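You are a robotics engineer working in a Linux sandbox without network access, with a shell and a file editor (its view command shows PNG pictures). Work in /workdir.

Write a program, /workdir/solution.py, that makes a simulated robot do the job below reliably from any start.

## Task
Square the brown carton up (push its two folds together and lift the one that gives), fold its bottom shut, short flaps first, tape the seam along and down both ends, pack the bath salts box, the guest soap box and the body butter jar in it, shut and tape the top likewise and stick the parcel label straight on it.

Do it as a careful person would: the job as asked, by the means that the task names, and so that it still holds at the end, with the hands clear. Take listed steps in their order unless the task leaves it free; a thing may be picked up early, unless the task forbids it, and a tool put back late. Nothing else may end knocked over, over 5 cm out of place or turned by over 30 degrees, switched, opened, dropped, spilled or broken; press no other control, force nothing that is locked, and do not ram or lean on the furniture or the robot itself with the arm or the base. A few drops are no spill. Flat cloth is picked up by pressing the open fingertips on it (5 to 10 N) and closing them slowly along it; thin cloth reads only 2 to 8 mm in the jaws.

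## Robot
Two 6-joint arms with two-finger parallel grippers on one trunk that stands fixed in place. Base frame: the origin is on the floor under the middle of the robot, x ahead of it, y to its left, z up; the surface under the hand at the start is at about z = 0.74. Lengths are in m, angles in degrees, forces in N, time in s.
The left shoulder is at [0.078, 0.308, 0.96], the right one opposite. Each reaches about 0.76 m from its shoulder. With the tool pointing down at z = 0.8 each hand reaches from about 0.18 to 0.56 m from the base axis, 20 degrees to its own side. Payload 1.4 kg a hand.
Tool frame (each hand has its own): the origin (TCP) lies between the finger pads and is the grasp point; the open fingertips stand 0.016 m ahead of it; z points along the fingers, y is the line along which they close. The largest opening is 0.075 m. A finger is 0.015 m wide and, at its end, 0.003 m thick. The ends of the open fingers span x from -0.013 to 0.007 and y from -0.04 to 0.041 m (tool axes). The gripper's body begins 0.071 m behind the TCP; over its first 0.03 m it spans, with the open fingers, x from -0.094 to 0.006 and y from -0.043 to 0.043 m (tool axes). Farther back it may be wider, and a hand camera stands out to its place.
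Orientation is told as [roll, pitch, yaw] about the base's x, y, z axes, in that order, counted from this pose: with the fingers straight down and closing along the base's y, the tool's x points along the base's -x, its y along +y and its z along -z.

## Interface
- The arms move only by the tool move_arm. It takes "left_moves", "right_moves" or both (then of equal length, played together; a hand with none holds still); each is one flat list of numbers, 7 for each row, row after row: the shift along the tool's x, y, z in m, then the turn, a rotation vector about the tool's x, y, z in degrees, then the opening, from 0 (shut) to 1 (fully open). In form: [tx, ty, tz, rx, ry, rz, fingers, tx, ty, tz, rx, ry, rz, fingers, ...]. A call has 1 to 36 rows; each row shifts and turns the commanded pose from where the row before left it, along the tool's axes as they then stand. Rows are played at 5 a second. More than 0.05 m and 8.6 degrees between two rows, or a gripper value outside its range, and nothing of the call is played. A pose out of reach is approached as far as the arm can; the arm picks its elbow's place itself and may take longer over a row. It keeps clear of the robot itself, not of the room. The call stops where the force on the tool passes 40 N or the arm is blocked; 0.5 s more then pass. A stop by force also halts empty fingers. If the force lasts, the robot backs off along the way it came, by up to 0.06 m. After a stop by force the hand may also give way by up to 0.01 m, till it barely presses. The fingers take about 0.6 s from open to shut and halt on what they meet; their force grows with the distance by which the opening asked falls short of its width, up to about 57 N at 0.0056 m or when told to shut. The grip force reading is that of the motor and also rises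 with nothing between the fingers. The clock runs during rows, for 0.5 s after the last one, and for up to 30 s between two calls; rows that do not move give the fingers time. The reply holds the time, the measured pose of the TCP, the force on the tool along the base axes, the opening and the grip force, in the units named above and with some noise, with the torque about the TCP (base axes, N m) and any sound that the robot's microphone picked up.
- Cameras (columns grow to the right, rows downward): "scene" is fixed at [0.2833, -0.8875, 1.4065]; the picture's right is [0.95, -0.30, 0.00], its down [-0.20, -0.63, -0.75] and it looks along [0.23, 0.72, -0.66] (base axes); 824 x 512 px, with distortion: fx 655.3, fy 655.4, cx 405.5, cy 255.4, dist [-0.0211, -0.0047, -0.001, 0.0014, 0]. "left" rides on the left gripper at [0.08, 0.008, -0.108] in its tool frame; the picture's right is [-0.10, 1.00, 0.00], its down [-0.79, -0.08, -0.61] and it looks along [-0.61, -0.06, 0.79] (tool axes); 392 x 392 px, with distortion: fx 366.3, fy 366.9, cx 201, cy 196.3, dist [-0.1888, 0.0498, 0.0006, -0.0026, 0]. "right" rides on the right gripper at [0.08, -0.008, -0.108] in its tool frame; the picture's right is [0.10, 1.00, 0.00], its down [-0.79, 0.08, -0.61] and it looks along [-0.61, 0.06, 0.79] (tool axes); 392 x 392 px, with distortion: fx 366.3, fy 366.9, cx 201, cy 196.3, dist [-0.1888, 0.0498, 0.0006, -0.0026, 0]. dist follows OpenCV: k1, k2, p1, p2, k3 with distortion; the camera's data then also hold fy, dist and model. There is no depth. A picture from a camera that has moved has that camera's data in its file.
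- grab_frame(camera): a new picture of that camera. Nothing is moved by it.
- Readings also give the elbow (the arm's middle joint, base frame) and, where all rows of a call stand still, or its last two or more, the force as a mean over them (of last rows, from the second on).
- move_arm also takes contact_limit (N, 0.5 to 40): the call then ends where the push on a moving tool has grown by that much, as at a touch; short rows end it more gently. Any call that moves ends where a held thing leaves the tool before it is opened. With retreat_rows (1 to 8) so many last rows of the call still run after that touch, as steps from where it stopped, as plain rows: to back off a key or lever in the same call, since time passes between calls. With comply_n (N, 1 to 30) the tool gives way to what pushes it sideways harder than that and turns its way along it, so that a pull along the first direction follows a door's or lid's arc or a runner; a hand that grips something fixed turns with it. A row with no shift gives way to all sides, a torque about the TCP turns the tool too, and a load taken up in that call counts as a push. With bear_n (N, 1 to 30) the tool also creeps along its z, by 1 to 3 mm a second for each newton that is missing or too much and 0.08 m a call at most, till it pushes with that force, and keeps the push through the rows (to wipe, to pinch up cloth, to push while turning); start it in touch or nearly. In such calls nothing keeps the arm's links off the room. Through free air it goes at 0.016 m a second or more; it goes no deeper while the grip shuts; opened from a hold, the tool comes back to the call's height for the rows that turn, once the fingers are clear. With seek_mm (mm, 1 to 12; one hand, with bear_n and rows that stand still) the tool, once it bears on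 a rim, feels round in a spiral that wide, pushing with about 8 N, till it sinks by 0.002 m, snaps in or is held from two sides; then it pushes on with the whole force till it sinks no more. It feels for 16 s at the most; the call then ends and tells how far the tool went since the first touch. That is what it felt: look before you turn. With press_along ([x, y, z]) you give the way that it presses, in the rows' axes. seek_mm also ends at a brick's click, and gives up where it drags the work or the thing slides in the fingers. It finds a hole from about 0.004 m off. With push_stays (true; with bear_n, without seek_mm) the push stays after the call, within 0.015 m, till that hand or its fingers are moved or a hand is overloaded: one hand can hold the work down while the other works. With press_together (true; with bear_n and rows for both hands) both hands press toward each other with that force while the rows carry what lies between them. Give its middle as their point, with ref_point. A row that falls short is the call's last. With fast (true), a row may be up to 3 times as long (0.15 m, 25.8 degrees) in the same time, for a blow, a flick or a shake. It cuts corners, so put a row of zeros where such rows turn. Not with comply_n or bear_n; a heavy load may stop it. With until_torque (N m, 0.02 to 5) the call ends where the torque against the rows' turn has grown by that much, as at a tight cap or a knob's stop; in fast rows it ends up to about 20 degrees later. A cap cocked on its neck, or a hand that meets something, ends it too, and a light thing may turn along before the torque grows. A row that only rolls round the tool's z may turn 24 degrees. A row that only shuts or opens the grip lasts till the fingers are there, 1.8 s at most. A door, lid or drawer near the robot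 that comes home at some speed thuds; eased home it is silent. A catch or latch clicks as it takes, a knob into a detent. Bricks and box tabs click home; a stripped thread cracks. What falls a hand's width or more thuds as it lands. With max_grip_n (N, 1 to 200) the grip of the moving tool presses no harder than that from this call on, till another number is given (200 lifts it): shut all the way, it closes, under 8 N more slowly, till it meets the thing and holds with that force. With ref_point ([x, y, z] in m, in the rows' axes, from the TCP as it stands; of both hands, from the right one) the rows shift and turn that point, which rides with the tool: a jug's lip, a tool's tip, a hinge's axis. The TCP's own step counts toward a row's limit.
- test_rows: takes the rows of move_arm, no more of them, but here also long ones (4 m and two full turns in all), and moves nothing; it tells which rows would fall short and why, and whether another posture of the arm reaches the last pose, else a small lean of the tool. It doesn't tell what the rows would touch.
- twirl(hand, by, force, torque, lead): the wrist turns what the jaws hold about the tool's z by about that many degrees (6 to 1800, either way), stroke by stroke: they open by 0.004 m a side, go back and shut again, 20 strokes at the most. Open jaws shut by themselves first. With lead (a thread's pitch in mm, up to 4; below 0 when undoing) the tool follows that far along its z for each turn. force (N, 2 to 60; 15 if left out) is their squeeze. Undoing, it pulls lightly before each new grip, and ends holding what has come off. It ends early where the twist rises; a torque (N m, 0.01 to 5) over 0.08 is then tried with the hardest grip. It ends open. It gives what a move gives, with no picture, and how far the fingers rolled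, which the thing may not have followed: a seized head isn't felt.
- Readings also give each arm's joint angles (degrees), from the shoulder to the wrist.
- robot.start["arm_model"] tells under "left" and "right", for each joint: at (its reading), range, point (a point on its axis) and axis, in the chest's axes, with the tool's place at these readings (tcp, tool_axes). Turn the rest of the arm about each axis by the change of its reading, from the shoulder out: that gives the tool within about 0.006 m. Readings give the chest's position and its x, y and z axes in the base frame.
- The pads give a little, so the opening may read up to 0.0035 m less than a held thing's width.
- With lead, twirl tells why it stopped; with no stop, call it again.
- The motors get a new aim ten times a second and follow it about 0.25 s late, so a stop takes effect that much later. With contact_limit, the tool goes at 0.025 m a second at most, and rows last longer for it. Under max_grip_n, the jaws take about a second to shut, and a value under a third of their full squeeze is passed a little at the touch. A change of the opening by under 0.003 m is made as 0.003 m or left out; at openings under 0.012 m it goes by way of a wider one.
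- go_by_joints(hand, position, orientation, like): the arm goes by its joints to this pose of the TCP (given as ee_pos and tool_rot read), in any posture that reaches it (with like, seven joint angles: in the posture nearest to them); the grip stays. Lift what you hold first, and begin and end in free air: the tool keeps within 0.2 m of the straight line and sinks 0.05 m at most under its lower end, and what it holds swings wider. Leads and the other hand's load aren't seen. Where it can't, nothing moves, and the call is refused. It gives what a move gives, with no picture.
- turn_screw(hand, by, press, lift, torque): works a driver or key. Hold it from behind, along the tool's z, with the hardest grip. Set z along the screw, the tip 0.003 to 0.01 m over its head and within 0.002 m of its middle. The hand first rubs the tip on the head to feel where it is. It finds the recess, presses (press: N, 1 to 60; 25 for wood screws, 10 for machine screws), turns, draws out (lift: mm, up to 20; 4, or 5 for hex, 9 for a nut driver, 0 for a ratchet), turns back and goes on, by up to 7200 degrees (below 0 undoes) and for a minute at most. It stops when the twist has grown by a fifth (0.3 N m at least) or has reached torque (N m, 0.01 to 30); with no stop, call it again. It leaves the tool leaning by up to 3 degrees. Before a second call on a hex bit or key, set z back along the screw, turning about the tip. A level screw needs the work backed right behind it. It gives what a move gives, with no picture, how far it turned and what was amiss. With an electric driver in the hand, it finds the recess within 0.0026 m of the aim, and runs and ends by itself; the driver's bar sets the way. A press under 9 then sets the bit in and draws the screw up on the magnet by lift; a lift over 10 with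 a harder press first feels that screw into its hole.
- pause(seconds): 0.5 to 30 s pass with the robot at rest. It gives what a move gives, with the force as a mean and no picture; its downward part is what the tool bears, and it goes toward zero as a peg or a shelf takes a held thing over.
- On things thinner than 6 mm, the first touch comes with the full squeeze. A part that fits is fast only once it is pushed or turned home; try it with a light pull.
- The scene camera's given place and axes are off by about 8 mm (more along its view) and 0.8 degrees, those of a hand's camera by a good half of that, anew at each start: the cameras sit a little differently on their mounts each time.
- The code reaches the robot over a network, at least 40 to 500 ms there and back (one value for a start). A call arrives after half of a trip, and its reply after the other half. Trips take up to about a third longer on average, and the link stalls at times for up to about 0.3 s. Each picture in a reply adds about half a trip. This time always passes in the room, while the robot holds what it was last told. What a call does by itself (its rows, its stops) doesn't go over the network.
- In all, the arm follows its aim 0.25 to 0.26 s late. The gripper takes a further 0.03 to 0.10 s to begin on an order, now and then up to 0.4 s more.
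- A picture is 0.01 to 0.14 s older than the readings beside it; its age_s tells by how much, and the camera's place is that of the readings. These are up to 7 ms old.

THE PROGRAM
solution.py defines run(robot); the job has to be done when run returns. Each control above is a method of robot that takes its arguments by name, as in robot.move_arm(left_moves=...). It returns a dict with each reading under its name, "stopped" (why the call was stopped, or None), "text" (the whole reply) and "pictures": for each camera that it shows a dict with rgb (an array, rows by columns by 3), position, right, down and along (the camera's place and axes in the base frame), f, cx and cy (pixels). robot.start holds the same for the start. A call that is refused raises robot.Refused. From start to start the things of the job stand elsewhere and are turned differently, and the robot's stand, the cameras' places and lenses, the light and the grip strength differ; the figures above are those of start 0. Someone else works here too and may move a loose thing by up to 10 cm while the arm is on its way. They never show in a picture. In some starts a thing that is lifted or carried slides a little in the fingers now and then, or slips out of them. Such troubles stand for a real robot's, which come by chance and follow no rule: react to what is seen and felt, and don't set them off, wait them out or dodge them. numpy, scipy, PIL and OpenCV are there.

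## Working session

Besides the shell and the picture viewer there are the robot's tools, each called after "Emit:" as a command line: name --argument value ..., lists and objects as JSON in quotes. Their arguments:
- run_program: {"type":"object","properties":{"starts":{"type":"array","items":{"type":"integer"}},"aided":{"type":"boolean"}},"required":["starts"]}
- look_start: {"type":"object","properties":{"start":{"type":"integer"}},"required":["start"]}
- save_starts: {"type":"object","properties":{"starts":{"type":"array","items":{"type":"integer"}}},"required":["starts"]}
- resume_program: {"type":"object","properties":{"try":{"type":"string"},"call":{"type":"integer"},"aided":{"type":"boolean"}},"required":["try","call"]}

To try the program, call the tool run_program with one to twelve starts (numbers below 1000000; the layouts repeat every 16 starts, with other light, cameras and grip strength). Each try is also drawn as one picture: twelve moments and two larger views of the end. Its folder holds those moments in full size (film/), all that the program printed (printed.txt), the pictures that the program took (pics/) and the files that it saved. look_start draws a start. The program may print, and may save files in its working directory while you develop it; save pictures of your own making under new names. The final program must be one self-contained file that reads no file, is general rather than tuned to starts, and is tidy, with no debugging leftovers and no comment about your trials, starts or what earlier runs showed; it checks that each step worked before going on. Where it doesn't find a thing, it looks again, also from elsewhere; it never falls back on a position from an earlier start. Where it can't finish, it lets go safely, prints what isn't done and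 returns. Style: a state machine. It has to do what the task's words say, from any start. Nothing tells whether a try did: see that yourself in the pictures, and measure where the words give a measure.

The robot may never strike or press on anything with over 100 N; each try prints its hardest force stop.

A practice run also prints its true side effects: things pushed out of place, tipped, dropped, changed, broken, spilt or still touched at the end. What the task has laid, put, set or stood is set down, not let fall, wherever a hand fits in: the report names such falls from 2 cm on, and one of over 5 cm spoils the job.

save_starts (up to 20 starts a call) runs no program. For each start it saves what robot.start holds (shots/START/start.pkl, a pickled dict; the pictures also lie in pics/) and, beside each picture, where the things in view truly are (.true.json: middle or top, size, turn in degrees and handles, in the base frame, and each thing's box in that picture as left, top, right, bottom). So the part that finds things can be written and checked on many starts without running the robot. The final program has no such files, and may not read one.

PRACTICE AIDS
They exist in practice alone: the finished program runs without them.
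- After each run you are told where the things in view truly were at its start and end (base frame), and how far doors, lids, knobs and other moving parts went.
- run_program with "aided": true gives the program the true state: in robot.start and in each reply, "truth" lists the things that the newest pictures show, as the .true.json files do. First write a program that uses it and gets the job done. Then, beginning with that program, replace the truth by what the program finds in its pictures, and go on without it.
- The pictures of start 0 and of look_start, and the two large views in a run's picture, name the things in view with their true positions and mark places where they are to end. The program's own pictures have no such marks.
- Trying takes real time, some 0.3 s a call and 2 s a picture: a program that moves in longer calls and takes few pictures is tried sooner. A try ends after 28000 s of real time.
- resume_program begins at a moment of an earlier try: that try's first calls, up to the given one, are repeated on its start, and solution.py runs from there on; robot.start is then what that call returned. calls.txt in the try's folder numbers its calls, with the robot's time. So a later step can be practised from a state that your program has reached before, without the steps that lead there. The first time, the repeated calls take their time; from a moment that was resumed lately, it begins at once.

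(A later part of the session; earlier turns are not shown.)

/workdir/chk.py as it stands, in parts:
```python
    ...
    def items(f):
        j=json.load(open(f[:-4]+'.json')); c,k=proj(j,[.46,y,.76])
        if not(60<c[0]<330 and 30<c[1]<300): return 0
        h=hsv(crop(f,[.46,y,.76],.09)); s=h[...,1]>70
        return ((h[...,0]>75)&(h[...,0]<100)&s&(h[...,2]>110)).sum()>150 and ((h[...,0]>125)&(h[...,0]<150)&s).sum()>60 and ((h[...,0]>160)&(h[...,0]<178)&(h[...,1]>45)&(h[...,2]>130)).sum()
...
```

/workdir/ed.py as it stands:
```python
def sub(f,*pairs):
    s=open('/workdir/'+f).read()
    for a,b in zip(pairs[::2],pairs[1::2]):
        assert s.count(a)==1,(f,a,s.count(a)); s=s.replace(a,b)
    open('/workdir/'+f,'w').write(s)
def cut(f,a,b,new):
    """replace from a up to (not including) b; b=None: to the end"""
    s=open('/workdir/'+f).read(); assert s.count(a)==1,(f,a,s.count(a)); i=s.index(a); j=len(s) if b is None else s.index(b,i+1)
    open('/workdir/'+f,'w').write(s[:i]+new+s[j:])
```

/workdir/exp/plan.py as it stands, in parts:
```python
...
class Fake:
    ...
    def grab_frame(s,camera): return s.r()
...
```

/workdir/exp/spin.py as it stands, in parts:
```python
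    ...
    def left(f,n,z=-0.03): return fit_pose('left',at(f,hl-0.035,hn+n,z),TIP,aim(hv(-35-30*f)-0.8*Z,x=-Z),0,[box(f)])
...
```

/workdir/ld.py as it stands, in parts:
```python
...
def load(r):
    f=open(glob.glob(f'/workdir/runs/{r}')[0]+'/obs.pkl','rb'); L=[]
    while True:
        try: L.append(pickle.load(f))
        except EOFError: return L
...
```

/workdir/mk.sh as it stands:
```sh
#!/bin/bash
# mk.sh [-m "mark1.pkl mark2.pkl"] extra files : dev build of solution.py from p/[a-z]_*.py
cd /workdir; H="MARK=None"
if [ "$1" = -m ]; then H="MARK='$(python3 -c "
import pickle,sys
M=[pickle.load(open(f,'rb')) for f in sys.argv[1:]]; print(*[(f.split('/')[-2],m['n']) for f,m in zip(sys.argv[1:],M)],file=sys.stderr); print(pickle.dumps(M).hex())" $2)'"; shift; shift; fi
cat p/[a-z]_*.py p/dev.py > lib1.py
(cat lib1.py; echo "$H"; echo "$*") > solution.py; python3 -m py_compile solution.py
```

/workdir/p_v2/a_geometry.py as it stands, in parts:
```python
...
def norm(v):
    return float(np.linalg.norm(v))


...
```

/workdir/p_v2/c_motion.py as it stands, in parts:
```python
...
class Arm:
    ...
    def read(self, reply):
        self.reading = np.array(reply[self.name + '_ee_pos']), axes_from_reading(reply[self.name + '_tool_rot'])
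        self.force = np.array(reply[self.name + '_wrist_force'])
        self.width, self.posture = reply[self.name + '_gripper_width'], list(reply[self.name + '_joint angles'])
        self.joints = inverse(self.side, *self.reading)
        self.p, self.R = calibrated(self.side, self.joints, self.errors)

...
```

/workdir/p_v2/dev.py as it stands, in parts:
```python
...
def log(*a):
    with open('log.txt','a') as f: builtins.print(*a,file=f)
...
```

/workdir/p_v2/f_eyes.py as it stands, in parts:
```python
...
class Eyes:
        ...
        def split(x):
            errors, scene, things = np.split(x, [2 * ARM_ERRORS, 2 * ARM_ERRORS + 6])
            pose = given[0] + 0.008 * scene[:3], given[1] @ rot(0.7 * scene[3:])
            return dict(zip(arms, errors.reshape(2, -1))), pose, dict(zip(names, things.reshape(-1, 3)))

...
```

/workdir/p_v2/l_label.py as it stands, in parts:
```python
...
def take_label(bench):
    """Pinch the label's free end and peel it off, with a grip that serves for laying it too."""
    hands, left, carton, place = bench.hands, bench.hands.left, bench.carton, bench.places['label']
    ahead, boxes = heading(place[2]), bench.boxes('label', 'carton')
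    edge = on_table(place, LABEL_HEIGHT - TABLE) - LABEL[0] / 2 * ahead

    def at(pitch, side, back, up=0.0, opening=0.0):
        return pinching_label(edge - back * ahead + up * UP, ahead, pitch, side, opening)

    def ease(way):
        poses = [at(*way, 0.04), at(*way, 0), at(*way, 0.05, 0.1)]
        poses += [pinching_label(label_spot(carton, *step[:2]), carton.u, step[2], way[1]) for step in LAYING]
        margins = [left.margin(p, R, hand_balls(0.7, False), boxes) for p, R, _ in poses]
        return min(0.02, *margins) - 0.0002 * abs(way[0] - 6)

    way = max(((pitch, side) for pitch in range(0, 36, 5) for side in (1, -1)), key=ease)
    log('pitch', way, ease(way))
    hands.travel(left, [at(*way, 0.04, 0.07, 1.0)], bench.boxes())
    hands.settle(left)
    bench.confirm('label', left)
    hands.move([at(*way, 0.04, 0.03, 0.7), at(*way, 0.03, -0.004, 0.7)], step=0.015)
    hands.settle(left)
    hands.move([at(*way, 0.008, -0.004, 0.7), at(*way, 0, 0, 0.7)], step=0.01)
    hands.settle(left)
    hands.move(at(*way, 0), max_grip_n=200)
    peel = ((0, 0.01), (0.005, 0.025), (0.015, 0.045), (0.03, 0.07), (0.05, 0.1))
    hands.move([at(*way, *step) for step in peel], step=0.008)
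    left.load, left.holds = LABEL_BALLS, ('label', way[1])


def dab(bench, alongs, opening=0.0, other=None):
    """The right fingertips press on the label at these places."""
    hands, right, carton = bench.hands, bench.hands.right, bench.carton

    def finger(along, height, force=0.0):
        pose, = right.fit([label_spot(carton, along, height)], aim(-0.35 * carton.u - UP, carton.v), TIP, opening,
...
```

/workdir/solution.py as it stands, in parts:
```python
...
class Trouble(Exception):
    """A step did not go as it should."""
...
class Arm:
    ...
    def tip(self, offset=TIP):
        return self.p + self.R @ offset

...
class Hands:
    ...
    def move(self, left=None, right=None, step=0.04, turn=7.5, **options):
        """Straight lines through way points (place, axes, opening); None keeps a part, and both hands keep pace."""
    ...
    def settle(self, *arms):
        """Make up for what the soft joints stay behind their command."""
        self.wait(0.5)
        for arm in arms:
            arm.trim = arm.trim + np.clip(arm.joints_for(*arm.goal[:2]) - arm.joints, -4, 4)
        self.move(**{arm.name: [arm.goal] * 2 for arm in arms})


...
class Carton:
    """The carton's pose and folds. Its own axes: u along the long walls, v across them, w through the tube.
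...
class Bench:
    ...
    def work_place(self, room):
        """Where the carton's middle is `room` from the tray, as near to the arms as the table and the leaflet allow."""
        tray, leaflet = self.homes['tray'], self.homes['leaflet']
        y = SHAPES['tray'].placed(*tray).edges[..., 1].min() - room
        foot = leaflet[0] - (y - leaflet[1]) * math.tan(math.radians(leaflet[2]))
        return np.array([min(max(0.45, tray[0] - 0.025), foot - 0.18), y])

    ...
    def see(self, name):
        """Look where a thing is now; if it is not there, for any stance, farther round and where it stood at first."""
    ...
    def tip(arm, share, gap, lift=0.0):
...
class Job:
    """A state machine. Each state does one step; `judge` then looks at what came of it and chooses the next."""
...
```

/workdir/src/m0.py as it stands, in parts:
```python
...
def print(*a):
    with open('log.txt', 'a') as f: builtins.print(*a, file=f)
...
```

```bash
cd /workdir && cat > /tmp/e.py <<'E'
from ed import *
sub('p/l_label.py','''    hands.move([at(*way, 0.008, -0.004, 0.7), at(*way, 0, 0, 0.7)], step=0.01)
    hands.settle(left)
    hands.move(at(*way, 0), max_grip_n=200)
    peel = ((0, 0.01), (0.005, 0.025), (0.015, 0.045), (0.03, 0.07), (0.05, 0.1))
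    hands.move([at(*way, *step) for step in peel], step=0.008)
''','''    hands.move([at(*way, 0.008, -0.004, 0.7), at(*way, 0, 0, 0.7)], step=0.01)
    for spare in (0, 0.006, 0.012):
        hands.settle(left)
        hands.move(at(*way, spare), max_grip_n=200)
        log('pinch', spare, left.width)
        if left.width < 0.0012:
            break
        hands.move([at(*way, spare, 0, 0.25)] * 3 + [at(*way, spare + 0.006, 0, 0.25)])
    else:
        raise Trouble("the feeder's lip stays between the fingers")
    peel = ((0, 0.01), (0.005, 0.025), (0.015, 0.045), (0.03, 0.07), (0.05, 0.1))
    hands.move([at(*way, spare + back, up) for back, up in peel], step=0.008)
''','''    """Pinch the label's free end and peel it off, with a grip that serves for laying it too."""''','''    """Pinch the label's free end, short of the feeder's lip, and peel it off with a grip that serves for laying it."""''')
E
PYTHONPATH=. python3 /tmp/e.py; ./mk.sh "TROUBLES=1; BITE=0.026"; cat >> solution.py <<'E'

def _square(self):
    b=self.bench; c=b.carton
    b.see('label')
    b.carton=Carton(*b.work_place(0.18),-90,90,[90]*4,90)
    take_label(b); b.carton=c
    r=self.hands.robot; r.grab_frame(camera='left'); r.grab_frame(camera='scene')
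    log('AFTER',{n:(t['centre'],t.get('yaw'),t.get('tilt')) for n,t in r.truth.items() if 'label' in n}, self.hands.left.tip())
Job.square=_square
E
python3 -m py_compile solution.py
```

```text
(no output)
```

Emit:
run_program --starts '[125,93,97,86]' --aided true

```text
start 125: the program ran to its end; ended at 185 s after 111 calls; force stops 0; side effects: pc label is still touched; picture: runs/133_start125/film.png
truly, at the start (base frame, m): brown carton middle [0.538, -0.282, 0.742], turned -82.0 degrees; bath salts box middle [0.559, -0.007, 0.763], turned -87.0 degrees; brown carton inside top [0.494, -0.288, 0.828], turned -82.0 degrees; guest soap box middle [0.462, 0.031, 0.759], turned -87.0 degrees; body butter jar middle [0.466, -0.066, 0.764], turned -87.0 degrees; parcel label middle [0.676, -0.039, 0.815], turned -87.0 degrees; brown carton left bottom flap middle [0.444, -0.259, 0.749], turned to 0.0 degrees (shut 90.0, open 0.0); brown carton front bottom flap middle [0.445, -0.295, 0.742], turned to 0.0 degrees (shut 90.0, open 0.0); brown carton left wall middle [0.533, -0.247, 0.749], turned to 2.0 degrees (shut 90.0, open 0.0); brown carton back bottom flap middle [0.469, -0.463, 0.752], turned to 0.0 degrees (shut 90.0, open 0.0); brown carton right bottom flap middle [0.477, -0.497, 0.745], turned to -0.0 degrees (shut 90.0, open 0.0); brown carton back wall middle [0.562, -0.45, 0.752], turned to 178.0 degrees (shut 90.0, open 0.0); brown carton left top flap middle [0.622, -0.234, 0.749], turned to 0.0 degrees (shut 90.0, open 0.0); toiletries tray middle [0.509, -0.009, 0.745], turned -87.0 degrees; brown carton front top flap middle [0.631, -0.269, 0.742], turned to 0.0 degrees (shut 90.0, open 0.0); brown carton right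 wall middle [0.567, -0.485, 0.745], turned to 2.0 degrees (shut 90.0, open 0.0)
truly, at the end (base frame, m): brown carton middle [0.538, -0.282, 0.742], turned -82.0 degrees; bath salts box middle [0.559, -0.007, 0.763], turned -87.0 degrees; brown carton inside top [0.494, -0.288, 0.828], turned -82.0 degrees; body butter jar middle [0.466, -0.066, 0.764], turned -87.0 degrees; parcel label middle [0.617, -0.04, 0.893], turned -88.0 degrees; label feeder middle [0.702, -0.038, 0.777], turned -87.0 degrees; toiletries tray middle [0.509, -0.009, 0.745], turned -87.0 degrees; brown carton left top flap middle [0.622, -0.234, 0.749], turned to 0.0 degrees (shut 90.0, open 0.0); brown carton left wall middle [0.533, -0.247, 0.749], turned to 2.0 degrees (shut 90.0, open 0.0); brown carton front top flap middle [0.631, -0.269, 0.742], turned to 0.0 degrees (shut 90.0, open 0.0); brown carton back bottom flap middle [0.469, -0.463, 0.752], turned to 0.0 degrees (shut 90.0, open 0.0); brown carton front bottom flap middle [0.445, -0.295, 0.742], turned to 0.0 degrees (shut 90.0, open 0.0); brown carton left bottom flap middle [0.444, -0.259, 0.749], turned to 0.0 degrees (shut 90.0, open 0.0); brown carton right bottom flap middle [0.477, -0.497, 0.745], turned to -0.0 degrees (shut 90.0, open 0.0); brown carton back wall middle [0.562, -0.45, 0.752], turned to 178.0 degrees (shut 90.0, open 0.0); brown carton right wall middle [0.567, -0.485, 0.745], turned to 2.0 degrees (shut 90.0, open 0.0)
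truly, parts that move: brown carton left bottom flap turns from 90 (shut) to 0 (open) degrees: 0 at the start, 0 to 0 on the way, 0 at the end; brown carton front bottom flap turns from 90 (shut) to 0 (open) degrees: 0 at the start, 0 to 0 on the way, 0 at the end; brown carton left wall turns from 90 (shut) to 0 (open) degrees: 2 at the start, 2 to 2 on the way, 2 at the end; brown carton back bottom flap turns from 90 (shut) to 0 (open) degrees: 0 at the start, 0 to 0 on the way, 0 at the end; brown carton right bottom flap turns from 90 (shut) to 0 (open) degrees: -0 at the start, -0 to -0 on the way, -0 at the end; brown carton back wall turns from 90 (shut) to 0 (open) degrees: 178 at the start, 178 to 178 on the way, 178 at the end; brown carton left top flap turns from 90 (shut) to 0 (open) degrees: 0 at the start, 0 to 0 on the way, 0 at the end; brown carton front top flap turns from 90 (shut) to 0 (open) degrees: 0 at the start, 0 to 0 on the way, 0 at the end

start 93: the program ran to its end; ended at 191 s after 107 calls; force stops 0; side effects: pc label is still touched; picture: runs/133_start93/film.png
truly, at the start (base frame, m): brown carton middle [0.538, -0.282, 0.742], turned -82.0 degrees; bath salts box middle [0.559, -0.007, 0.763], turned -87.0 degrees; brown carton inside top [0.494, -0.288, 0.828], turned -82.0 degrees; guest soap box middle [0.462, 0.031, 0.759], turned -87.0 degrees; body butter jar middle [0.466, -0.066, 0.764], turned -87.0 degrees; parcel label middle [0.676, -0.039, 0.815], turned -87.0 degrees; brown carton left bottom flap middle [0.444, -0.259, 0.749], turned to 0.0 degrees (shut 90.0, open 0.0); brown carton front bottom flap middle [0.445, -0.295, 0.742], turned to 0.0 degrees (shut 90.0, open 0.0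); brown carton back bottom flap middle [0.469, -0.463, 0.752], turned to 0.0 degrees (shut 90.0, open 0.0); brown carton left wall middle [0.533, -0.247, 0.749], turned to 2.0 degrees (shut 90.0, open 0.0); brown carton right bottom flap middle [0.477, -0.497, 0.745], turned to -0.0 degrees (shut 90.0, open 0.0); brown carton back wall middle [0.562, -0.45, 0.752], turned to 178.0 degrees (shut 90.0, open 0.0); brown carton right wall middle [0.567, -0.485, 0.745], turned to 2.0 degrees (shut 90.0, open 0.0); brown carton left top flap middle [0.622, -0.234, 0.749], turned to 0.0 degrees (shut 90.0, open 0.0); brown carton front top flap middle [0.631, -0.269, 0.742], turned to 0.0 degrees (shut 90.0, open 0.0); brown carton back top flap middle [0.655, -0.437, 0.752], turned to 0.0 degrees (shut 90.0, open 0.0)
truly, at the end (base frame, m): brown carton middle [0.538, -0.282, 0.742], turned -82.0 degrees; bath salts box middle [0.559, -0.007, 0.763], turned -87.0 degrees; brown carton inside top [0.494, -0.288, 0.828], turned -82.0 degrees; guest soap box middle [0.462, 0.031, 0.759], turned -87.0 degrees; body butter jar middle [0.466, -0.066, 0.764], turned -87.0 degrees; parcel label middle [0.614, -0.044, 0.888], turned -88.0 degrees; label feeder middle [0.702, -0.038, 0.777], turned -87.0 degrees; toiletries tray middle [0.509, -0.009, 0.745], turned -87.0 degrees; brown carton left top flap middle [0.622, -0.234, 0.749], turned to 0.0 degrees (shut 90.0, open 0.0); brown carton left wall middle [0.533, -0.247, 0.749], turned to 2.0 degrees (shut 90.0, open 0.0); brown carton front top flap middle [0.631, -0.269, 0.742], turned to 0.0 degrees (shut 90.0, open 0.0); brown carton left bottom flap middle [0.444, -0.259, 0.749], turned to 0.0 degrees (shut 90.0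, open 0.0); brown carton back bottom flap middle [0.469, -0.463, 0.752], turned to 0.0 degrees (shut 90.0, open 0.0); brown carton front bottom flap middle [0.445, -0.295, 0.742], turned to 0.0 degrees (shut 90.0, open 0.0); brown carton right bottom flap middle [0.477, -0.497, 0.745], turned to -0.0 degrees (shut 90.0, open 0.0); brown carton back wall middle [0.562, -0.45, 0.752], turned to 178.0 degrees (shut 90.0, open 0.0)
truly, parts that move: brown carton left bottom flap turns from 90 (shut) to 0 (open) degrees: 0 at the start, 0 to 0 on the way, 0 at the end; brown carton front bottom flap turns from 90 (shut) to 0 (open) degrees: 0 at the start, 0 to 0 on the way, 0 at the end; brown carton back bottom flap turns from 90 (shut) to 0 (open) degrees: 0 at the start, 0 to 0 on the way, 0 at the end; brown carton left wall turns from 90 (shut) to 0 (open) degrees: 2 at the start, 2 to 2 on the way, 2 at the end; brown carton right bottom flap turns from 90 (shut) to 0 (open) degrees: -0 at the start, -0 to -0 on the way, -0 at the end; brown carton back wall turns from 90 (shut) to 0 (open) degrees: 178 at the start, 178 to 178 on the way, 178 at the end; brown carton right wall turns from 90 (shut) to 0 (open) degrees: 2 at the start, 2 to 2 on the way, 2 at the end; brown carton left top flap turns from 90 (shut) to 0 (open) degrees: 0 at the start, 0 to 0 on the way, 0 at the end

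start 97: the program ran to its end; ended at 208 s after 123 calls; force stops 1, the hardest at 40 N; side effects: none; picture: runs/133_start97/film.png
truly, at the start (base frame, m): brown carton middle [0.507, -0.204, 0.742], turned -85.0 degrees; bath salts box middle [0.54, 0.05, 0.763], turned -90.0 degrees; brown carton inside top [0.463, -0.208, 0.828], turned -85.0 degrees; guest soap box middle [0.445, 0.092, 0.759], turned -90.0 degrees; body butter jar middle [0.445, -0.005, 0.764], turned -90.0 degrees; parcel label middle [0.683, 0.056, 0.815], turned -88.0 degrees; brown carton left bottom flap middle [0.415, -0.176, 0.749], turned to 0.0 degrees (shut 90.0, open 0.0); brown carton front bottom flap middle [0.414, -0.212, 0.742], turned to 0.0 degrees (shut 90.0, open 0.0); brown carton left wall middle [0.505, -0.169, 0.749], turned to 2.0 degrees (shut 90.0, open 0.0); brown carton back bottom flap middle [0.427, -0.381, 0.752], turned to 0.0 degrees (shut 90.0, open 0.0); brown carton right bottom flap middle [0.434, -0.416, 0.745], turned to -0.0 degrees (shut 90.0, open 0.0); toiletries tray middle [0.49, 0.05, 0.745], turned -90.0 degrees; brown carton left top flap middle [0.594, -0.162, 0.749], turned to 0.0 degrees (shut 90.0, open 0.0); brown carton back wall middle [0.521, -0.374, 0.752], turned to 178.0 degrees (shut 90.0, open 0.0); brown carton front top flap middle [0.601, -0.197, 0.742], turned to 0.0 degrees (shut 90.0, open 0.0); brown carton right wall middle [0.523, -0.409, 0.745], turned to 2.0 degrees (shut 90.0, open 0.0)
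truly, at the end (base frame, m): brown carton middle [0.507, -0.204, 0.742], turned -85.0 degrees; bath salts box middle [0.54, 0.05, 0.763], turned -90.0 degrees; brown carton inside top [0.463, -0.208, 0.828], turned -85.0 degrees; guest soap box middle [0.445, 0.092, 0.759], turned -90.0 degrees; body butter jar middle [0.445, -0.005, 0.764], turned -90.0 degrees; parcel label middle [0.685, 0.056, 0.815], turned -88.0 degrees; brown carton left bottom flap middle [0.415, -0.176, 0.749], turned to 0.0 degrees (shut 90.0, open 0.0); brown carton front bottom flap middle [0.414, -0.212, 0.742], turned to 0.0 degrees (shut 90.0, open 0.0); toiletries tray middle [0.49, 0.05, 0.745], turned -90.0 degrees; brown carton left wall middle [0.505, -0.169, 0.749], turned to 2.0 degrees (shut 90.0, open 0.0); brown carton back bottom flap middle [0.427, -0.381, 0.752], turned to 0.0 degrees (shut 90.0, open 0.0); brown carton right bottom flap middle [0.434, -0.416, 0.745], turned to -0.0 degrees (shut 90.0, open 0.0); brown carton back wall middle [0.521, -0.374, 0.752], turned to 178.0 degrees (shut 90.0, open 0.0); brown carton left top flap middle [0.594, -0.162, 0.749], turned to 0.0 degrees (shut 90.0, open 0.0); brown carton right wall middle [0.523, -0.409, 0.745], turned to 2.0 degrees (shut 90.0, open 0.0); brown carton front top flap middle [0.601, -0.197, 0.742], turned to 0.0 degrees (shut 90.0, open 0.0)
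truly, parts that move: brown carton left bottom flap turns from 90 (shut) to 0 (open) degrees: 0 at the start, 0 to 0 on the way, 0 at the end; brown carton front bottom flap turns from 90 (shut) to 0 (open) degrees: 0 at the start, 0 to 0 on the way, 0 at the end; brown carton left wall turns from 90 (shut) to 0 (open) degrees: 2 at the start, 2 to 2 on the way, 2 at the end; brown carton back bottom flap turns from 90 (shut) to 0 (open) degrees: 0 at the start, 0 to 0 on the way, 0 at the end; brown carton right bottom flap turns from 90 (shut) to 0 (open) degrees: -0 at the start, -0 to -0 on the way, -0 at the end; brown carton left top flap turns from 90 (shut) to 0 (open) degrees: 0 at the start, 0 to 0 on the way, 0 at the end; brown carton back wall turns from 90 (shut) to 0 (open) degrees: 178 at the start, 178 to 178 on the way, 178 at the end; brown carton front top flap turns from 90 (shut) to 0 (open) degrees: 0 at the start, 0 to 0 on the way, 0 at the end
square: stopped in row 1 (left hand): the force on the tool passed its limit at 40 N (the readings
judge: the carton was not found

start 86: the program ran to its end; ended at 217 s after 104 calls; force stops 0; side effects: pc label is still touched; picture: runs/133_start86/film.png
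truly, at the start (base frame, m): brown carton middle [0.374, -0.185, 0.742], turned -92.0 degrees; bath salts box middle [0.44, 0.097, 0.763], turned -87.0 degrees; brown carton inside top [0.33, -0.183, 0.828], turned -92.0 degrees; guest soap box middle [0.343, 0.133, 0.759], turned -87.0 degrees; body butter jar middle [0.349, 0.036, 0.764], turned -87.0 degrees; parcel label middle [0.562, 0.106, 0.815], turned -91.0 degrees; brown carton left bottom flap middle [0.285, -0.147, 0.749], turned to 0.0 degrees (shut 90.0, open 0.0); brown carton front bottom flap middle [0.28, -0.182, 0.742], turned to 0.0 degrees (shut 90.0, open 0.0); brown carton left wall middle [0.375, -0.15, 0.749], turned to 2.0 degrees (shut 90.0, open 0.0); brown carton left top flap middle [0.465, -0.152, 0.749], turned to 0.0 degrees (shut 90.0, open 0.0); brown carton front top flap middle [0.468, -0.187, 0.742], turned to 0.0 degrees (shut 90.0, open 0.0); brown carton back bottom flap middle [0.276, -0.352, 0.752], turned to 0.0 degrees (shut 90.0, open 0.0); brown carton back wall middle [0.369, -0.355, 0.752], turned to 178.0 degrees (shut 90.0, open 0.0); brown carton back top flap middle [0.463, -0.357, 0.752], turned to 0.0 degrees (shut 90.0, open 0.0); toiletries tray middle [0.39, 0.094, 0.745], turned -87.0 degrees; label feeder middle [0.588, 0.105, 0.777], turned -91.0 degrees
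truly, at the end (base frame, m): bath salts box middle [0.44, 0.097, 0.763], turned -87.0 degrees; brown carton inside top [0.33, -0.183, 0.828], turned -92.0 degrees; guest soap box middle [0.343, 0.133, 0.759], turned -87.0 degrees; parcel label middle [0.501, 0.106, 0.891], turned -92.0 degrees; label feeder middle [0.588, 0.105, 0.777], turned -91.0 degrees; toiletries tray middle [0.39, 0.094, 0.745], turned -87.0 degrees; brown carton back wall middle [0.369, -0.355, 0.752], turned to 178.0 degrees (shut 90.0, open 0.0); brown carton back bottom flap middle [0.276, -0.352, 0.752], turned to 0.0 degrees (shut 90.0, open 0.0); brown carton back top flap middle [0.463, -0.357, 0.752], turned to 0.0 degrees (shut 90.0, open 0.0); brown carton left top flap middle [0.465, -0.152, 0.749], turned to 0.0 degrees (shut 90.0, open 0.0); brown carton left wall middle [0.375, -0.15, 0.749], turned to 2.0 degrees (shut 90.0, open 0.0); blue tape gun middle [0.448, -0.587, 0.769], turned -7.0 degrees; brown carton front top flap middle [0.468, -0.187, 0.742], turned to 0.0 degrees (shut 90.0, open 0.0); brown carton front bottom flap middle [0.28, -0.182, 0.742], turned to 0.0 degrees (shut 90.0, open 0.0); brown carton left bottom flap middle [0.285, -0.147, 0.749], turned to 0.0 degrees (shut 90.0, open 0.0); carton leaflet middle [0.759, -0.227, 0.873], turned -95.0 degrees
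truly, parts that move: brown carton left bottom flap turns from 90 (shut) to 0 (open) degrees: 0 at the start, 0 to 0 on the way, 0 at the end; brown carton front bottom flap turns from 90 (shut) to 0 (open) degrees: 0 at the start, 0 to 0 on the way, 0 at the end; brown carton left wall turns from 90 (shut) to 0 (open) degrees: 2 at the start, 2 to 2 on the way, 2 at the end; brown carton left top flap turns from 90 (shut) to 0 (open) degrees: 0 at the start, 0 to 0 on the way, 0 at the end; brown carton front top flap turns from 90 (shut) to 0 (open) degrees: 0 at the start, 0 to 0 on the way, 0 at the end; brown carton back bottom flap turns from 90 (shut) to 0 (open) degrees: 0 at the start, 0 to 0 on the way, 0 at the end; brown carton back wall turns from 90 (shut) to 0 (open) degrees: 178 at the start, 178 to 178 on the way, 178 at the end; brown carton back top flap turns from 90 (shut) to 0 (open) degrees: 0 at the start, 0 to 0 on the way, 0 at the end
```

```bash
cd /workdir && cp final_v2.py solution.py; for d in runs/133_*; do echo "--- $d"; sed -n '/^pitch/,$p' $d/log.txt | cut -c1-170 | head -28; done
```

```text
--- runs/133_start125
pitch (30, 1) 0.010062027355272118
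#87 R(369,-378,1007)e(4,3,-2)f(6,-1,2)w75 lie(544,-279,-82,2)(0,0,0,0) t2 z747 
#88 L(609,-38,884)e(-1,1,0)f(0,0,2)w75 lie(544,-279,-82,2)(0,0,0,0) t2 z747 
#90 L(610,-38,884)e(-1,1,-1)f(-7,10,1)w75 lie(544,-279,-82,2)(0,0,0,0) t2 z747 
CONFIRM label (2,1,1) [0.88 0.92] miss(2,2,0) tilt0
#94 L(619,-36,809)e(-2,2,-2)f(-8,8,4)w53 lie(544,-279,-82,2)(0,0,0,0) t2 z747 
#96 L(620,-38,810)e(0,0,-1)f(-4,4,0)w53 lie(544,-279,-82,2)(0,0,0,0) t2 z747 
#97 L(653,-39,820)e(2,-2,5)f(-10,9,3)w53 lie(544,-279,-82,2)(0,0,0,0) t2 z747 
#99 L(651,-37,815)e(1,-1,0)f(-3,2,2)w53 lie(544,-279,-82,2)(0,0,0,0) t2 z747 
#100 L(647,-37,808)e(-3,0,-7)f(-12,10,0)w8 lie(544,-279,-82,2)(0,0,0,0) t2 z747 
pinch 0 0.0081
#101 L(642,-35,804)e(-2,2,-11)f(11,-9,-3)w19 lie(544,-279,-82,2)(0,0,0,0) t2 z747 
#103 L(643,-38,814)e(-1,-1,-1)f(5,-4,-4)w19 lie(544,-279,-82,2)(0,0,0,0) t2 z747 
#104 L(641,-38,811)e(-3,-1,-4)f(-10,10,0)w7 lie(544,-279,-82,2)(0,0,0,0) t2 z747 
pinch 0.006 0.0072
#105 L(638,-38,815)e(-1,-1,0)f(10,-9,-3)w19 lie(544,-279,-82,2)(0,0,0,0) t2 z747 
#107 L(639,-37,817)e(0,0,2)f(-2,3,-2)w19 lie(544,-279,-82,2)(0,0,0,0) t2 z747 
#108 L(640,-37,819)e(1,0,4)f(7,-7,0)w0 lie(544,-279,-82,2)(0,0,0,0) t2 z747 
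pinch 0.012 0.0003
#109 L(590,-41,918)e(2,-1,2)f(7,-8,-2)w0 lie(544,-279,-82,2)(0,0,0,0) t2 z747 
AFTER {'parcel label': ([0.617, -0.04, 0.893], -88.0, 43), 'label feeder': ([0.702, -0.038, 0.777], -87.0, 0)} [ 0.5901 -0.0414  0.9176]
--- runs/133_start86
pitch (35, -1) 0.0142
#88 R(367,-382,1009)e(3,0,1)f(5,-1,2)w75 lie(378,-183,-92,2)(0,0,0,0) t5 z747 
#89 L(491,112,878)e(-3,2,-6)f(5,-2,-3)w75 lie(378,-183,-92,2)(0,0,0,0) t5 z747 
#91 L(494,111,884)e(-1,1,-1)f(2,0,-4)w75 lie(378,-183,-92,2)(0,0,0,0) t5 z747 
CONFIRM label (1,0,0) [1. 1.] miss(0,0,0) tilt0
#95 L(503,111,811)e(-1,1,1)f(-4,0,4)w53 lie(378,-183,-92,2)(0,0,0,0) t5 z747 
#97 L(506,111,812)e(1,1,1)f(-3,0,3)w53 lie(378,-183,-92,2)(0,0,0,0) t5 z747 
#98 L(539,108,821)e(4,-1,6)f(-4,1,3)w53 lie(378,-183,-92,2)(0,0,0,0) t5 z747 
#100 L(536,109,815)e(1,0,0)f(-4,0,3)w53 lie(378,-183,-92,2)(0,0,0,0) t5 z747 
#101 L(537,108,817)e(3,-1,2)f(-3,0,6)w0 lie(378,-183,-92,2)(0,0,0,0) t5 z747 
pinch 0 0.0002
#102 L(486,107,916)e(2,-3,1)f(4,-2,-2)w0 lie(378,-183,-92,2)(0,0,0,0) t5 z747 
AFTER {'parcel label': ([0.501, 0.106, 0.891], -92.0, 47), 'label feeder': ([0.588, 0.105, 0.777], -91.0, 0)} [0.4862 0.1073 0.9157]
--- runs/133_start93
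pitch (30, 1) 0.009325778255600152
#87 R(367,-385,1009)e(3,-4,0)f(6,-2,4)w75 lie(544,-273,-81,2)(0,0,0,0) t2 z747 
#88 L(607,-34,884)e(0,-2,-1)f(-5,6,1)w75 lie(544,-273,-81,2)(0,0,0,0) t2 z747 
#90 L(605,-30,880)e(-1,1,-5)f(5,-6,0)w75 lie(544,-273,-81,2)(0,0,0,0) t2 z747 
CONFIRM label (0,0,0) [1. 1.] miss(0,0,0) tilt0
#94 L(614,-28,810)e(-3,3,-1)f(-8,8,3)w53 lie(544,-273,-81,2)(0,0,0,0) t2 z747 
#96 L(619,-32,815)e(2,-1,4)f(-8,9,3)w53 lie(544,-273,-81,2)(0,0,0,0) t2 z747 
#97 L(650,-29,820)e(3,0,4)f(-11,10,3)w53 lie(544,-273,-81,2)(0,0,0,0) t2 z747 
#99 L(647,-29,815)e(0,0,0)f(2,-2,1)w53 lie(544,-273,-81,2)(0,0,0,0) t2 z747 
#100 L(647,-29,814)e(0,0,-1)f(-12,10,2)w7 lie(544,-273,-81,2)(0,0,0,0) t2 z747 
pinch 0 0.0066
#101 L(640,-27,808)e(0,2,-7)f(10,-8,-2)w19 lie(544,-273,-81,2)(0,0,0,0) t2 z747 
#103 L(640,-31,815)e(-1,-1,0)f(-3,5,0)w19 lie(544,-273,-81,2)(0,0,0,0) t2 z747 
#104 L(643,-32,822)e(2,-2,6)f(0,2,2)w0 lie(544,-273,-81,2)(0,0,0,0) t2 z747 
pinch 0.006 0.0003
#105 L(591,-36,914)e(0,-4,-1)f(8,-8,0)w0 lie(544,-273,-81,2)(0,0,0,0) t2 z747 
AFTER {'parcel label': ([0.614, -0.044, 0.888], -88.0, 43), 'label feeder': ([0.702, -0.038, 0.777], -87.0, 0)} [ 0.5911 -0.0363  0.914 ]
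--- runs/133_start97
pitch (35, -1) 0.0142
#85 R(369,-376,1009)e(5,5,0)f(6,-2,2)w75 lie(500,-207,-86,2)(0,0,0,0) t-5 z747 
#86 L(601,47,884)e(-4,-3,-1)f(-1,1,2)w75 lie(500,-207,-86,2)(0,0,0,0) t-5 z747 
#88 L(606,50,886)e(0,-1,1)f(0,1,4)w75 lie(500,-207,-86,2)(0,0,0,0) t-5 z747 
CONFIRM label (1,1,0) [1. 1.] miss(-2,1,0) tilt0
#92 L(616,51,811)e(1,0,0)f(-6,1,2)w53 lie(500,-207,-86,2)(0,0,0,0) t-5 z747 
#94 L(616,51,811)e(1,0,0)f(2,-1,3)w53 lie(500,-207,-86,2)(0,0,0,0) t-5 z747 
#95 L(650,52,822)e(5,0,6)f(-6,2,2)w53 lie(500,-207,-86,2)(0,0,0,0) t-5 z747 
#97 L(645,52,815)e(0,1,0)f(0,-1,0)w53 lie(500,-207,-86,2)(0,0,0,0) t-5 z747 
#98 L(647,53,820)e(2,1,5)f(3,-1,0)w3 lie(500,-207,-86,2)(0,0,0,0) t-5 z747 stopped in row 1 (left hand): F at 40 N 
PRINT square: stopped in row 1 (left hand): the force on the tool passed its limit at 40 N (the readings are from after the stop); the commanded pose is now the measured 
== recover 99 t=158
#100 L(646,52,819)e(-1,-1,-1)f(-2,1,1)w18 lie(500,-207,-86,2)(0,0,0,0) t-5 z747 
#101 L(615,49,981)e(2,-2,-5)f(1,0,-4)w18 lie(500,-207,-86,2)(0,0,0,0) t-5 z747 
== judge 101 t=162
#103 R(383,-247,1087)e(1,-3,-3)f(4,-2,3)w75 lie(500,-207,-86,2)(0,0,0,0) t-5 z747 
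#105 L(407,-50,1061)e(4,-1,-7)f(1,-1,-2)w75 lie(500,-207,-86,2)(0,0,0,0) t-5 z747 
DOUBT up(451,-130,-95,95)(-8,-1,-5,84) -72 0.3
CARTON up(430,-74,-3,84)(91,93,33,90) -22 0.32 miss(-70,133,83,82) TRULY lie(500,-207,-86,2)(0,0,0,0)
#110 R(348,-241,1075)e(4,0,2)f(1,1,2)w75 lie(500,-207,-86,2)(0,0,0,0) t-5 z747 
#111 L(400,-78,1048)e(0,0,2)f(-7,2,-2)w75 lie(500,-207,-86,2)(0,0,0,0) t-5 z747 
DOUBT up(390,-212,-86,88)(90,90,90,90) -90 0.31
CARTON up(390,-212,-86,88)(90,90,90,90) -90 0.31 miss(-110,-5,0,86) TRULY lie(500,-207,-86,2)(0,0,0,0)
#116 R(341,-218,1051)e(-1,1,0)f(4,-2,3)w75 lie(500,-207,-86,2)(0,0,0,0) t-5 z747 
#117 L(390,7,1064)e(3,-2,-3)f(7,0,0)w75 lie(500,-207,-86,2)(0,0,0,0) t-5 z747 
DOUBT up(390,-211,-86,88)(90,90,90,90) -78 0.32
CARTON up(485,-155,4,88)(75,86,32,92) -38 0.34 miss(-15,52,90,86) TRULY lie(500,-207,-86,2)(0,0,0,0)
PRINT judge: the carton was not found
```

```bash
cd /workdir && cat > /tmp/e.py <<'E'
from ed import *
sub('p/l_label.py','''        hands.move(at(*way, spare), max_grip_n=200)
        log('pinch', spare, left.width)
        if left.width < 0.0012:
            break
''','''        with contextlib.suppress(Stopped):
            hands.move(at(*way, spare), max_grip_n=200)
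            log('pinch', spare, left.width)
            if left.width < 0.0012:
                break
''')
E
PYTHONPATH=. python3 /tmp/e.py; cat > near.py <<'E'
"""near.py RUNGLOB : how far bystanders moved, and the largest forces by state (aided dev runs)"""
import sys,glob,pickle,numpy as np,re
for d in sorted(glob.glob('runs/'+sys.argv[1]),key=lambda d:int(d.split('start')[1])):
    L=open(d+'/log.txt').read().split('\n'); st=[(int(l.split()[2]),l.split()[1]) for l in L if l.startswith('== ')]
    state=lambda n:[s for k,s in st if k<=max(n-1,0)][-1]
    first={};far={};F={}
    with open(d+'/obs.pkl','rb') as f:
        while 1:
            try:o=pickle.load(f)
            except EOFError:break
            for t in o.get('truth') or []:
                if t['name'] in('toiletries tray','label feeder','carton leaflet') and 'centre' in t:
                    c=np.array(t['centre']); first.setdefault(t['name'],c); m=np.linalg.norm(c-first[t['name']])
                    if m>far.get(t['name'],(0.004,))[0]+.001: far[t['name']]=(round(m,3),o['n'],state(o['n']))
            for a in('left','right'):
                if a+'_wrist_force' in o:
                    m=np.linalg.norm(o[a+'_wrist_force'])
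                    if m>F.get(state(o['n']),(26,))[0]: F[state(o['n'])]=(int(m),a[0],o['n'])
    print(d[5:],far,F,[l[6:70] for l in L if l.startswith(('PRINT','CRASH'))],[l for l in L if l.startswith(('END','pinch'))],[l for l in L if l.startswith('IN ')][-1:])
E
python3 -W ignore near.py "130*"; ./mk.sh "TROUBLES=7"
```

```text
130_start86 {} {'tape': (28, 'l', 889)} [] ['END label(-3,-38,2) yaw-1.0 tilt0(2,2)'] ['IN salts(-10,42,26)t0 soap(-63,-37,22)t0 jar(61,-34,27)t0']
130_start87 {} {} [] ['END label(3,-36,2) yaw1.0 tilt0(2,2)'] ['IN salts(-39,37,26)t0 soap(-61,-36,22)t0 jar(64,-35,27)t0']
130_start88 {} {} [] ['END label(1,-37,2) yaw-0.0 tilt0(2,2)'] ['IN salts(-39,38,26)t0 soap(-66,-37,22)t0 jar(65,-36,27)t0']
130_start93 {} {} [] ['END label(7,-36,2) yaw-0.0 tilt0(2,3)'] ['IN salts(-44,41,26)t0 soap(-63,-38,22)t0 jar(73,-36,27)t0']
130_start96 {} {'tape': (26, 'l', 909)} [] ['END label(5,-39,2) yaw0.0 tilt0(2,2)'] ['IN salts(-37,39,26)t0 soap(-65,-36,22)t0 jar(63,-38,27)t0']
130_start97 {} {'tape': (28, 'l', 899)} [] ['END label(3,-41,2) yaw0.0 tilt0(2,2)'] ['IN salts(-42,38,26)t0 soap(-61,-36,22)t0 jar(64,-36,27)t0']
130_start98 {} {} [] ['END label(1,-33,2) yaw0.0 tilt0(2,3)'] ['IN salts(-39,39,26)t0 soap(-61,-35,22)t0 jar(67,-37,27)t0']
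130_start99 {} {} ['short_flaps: stopped in row 4 (right hand): the force on the too'] ['END label(5,-38,2) yaw0.0 tilt0(2,3)'] ['IN salts(-34,42,26)t3 soap(-56,-33,22)t0 jar(61,-35,27)t0']
130_start101 {} {'tape': (26, 'l', 933)} [] ['END label(1,-40,2) yaw-2.0 tilt0(2,3)'] ['IN salts(-33,40,26)t3 soap(-64,-33,22)t0 jar(66,-37,27)t0']
130_start107 {} {'tape': (26, 'l', 963)} [] ['END label(0,-37,2) yaw0.0 tilt0(1,2)'] ['IN salts(-13,42,26)t0 soap(-60,-36,22)t0 jar(63,-32,27)t0']
```

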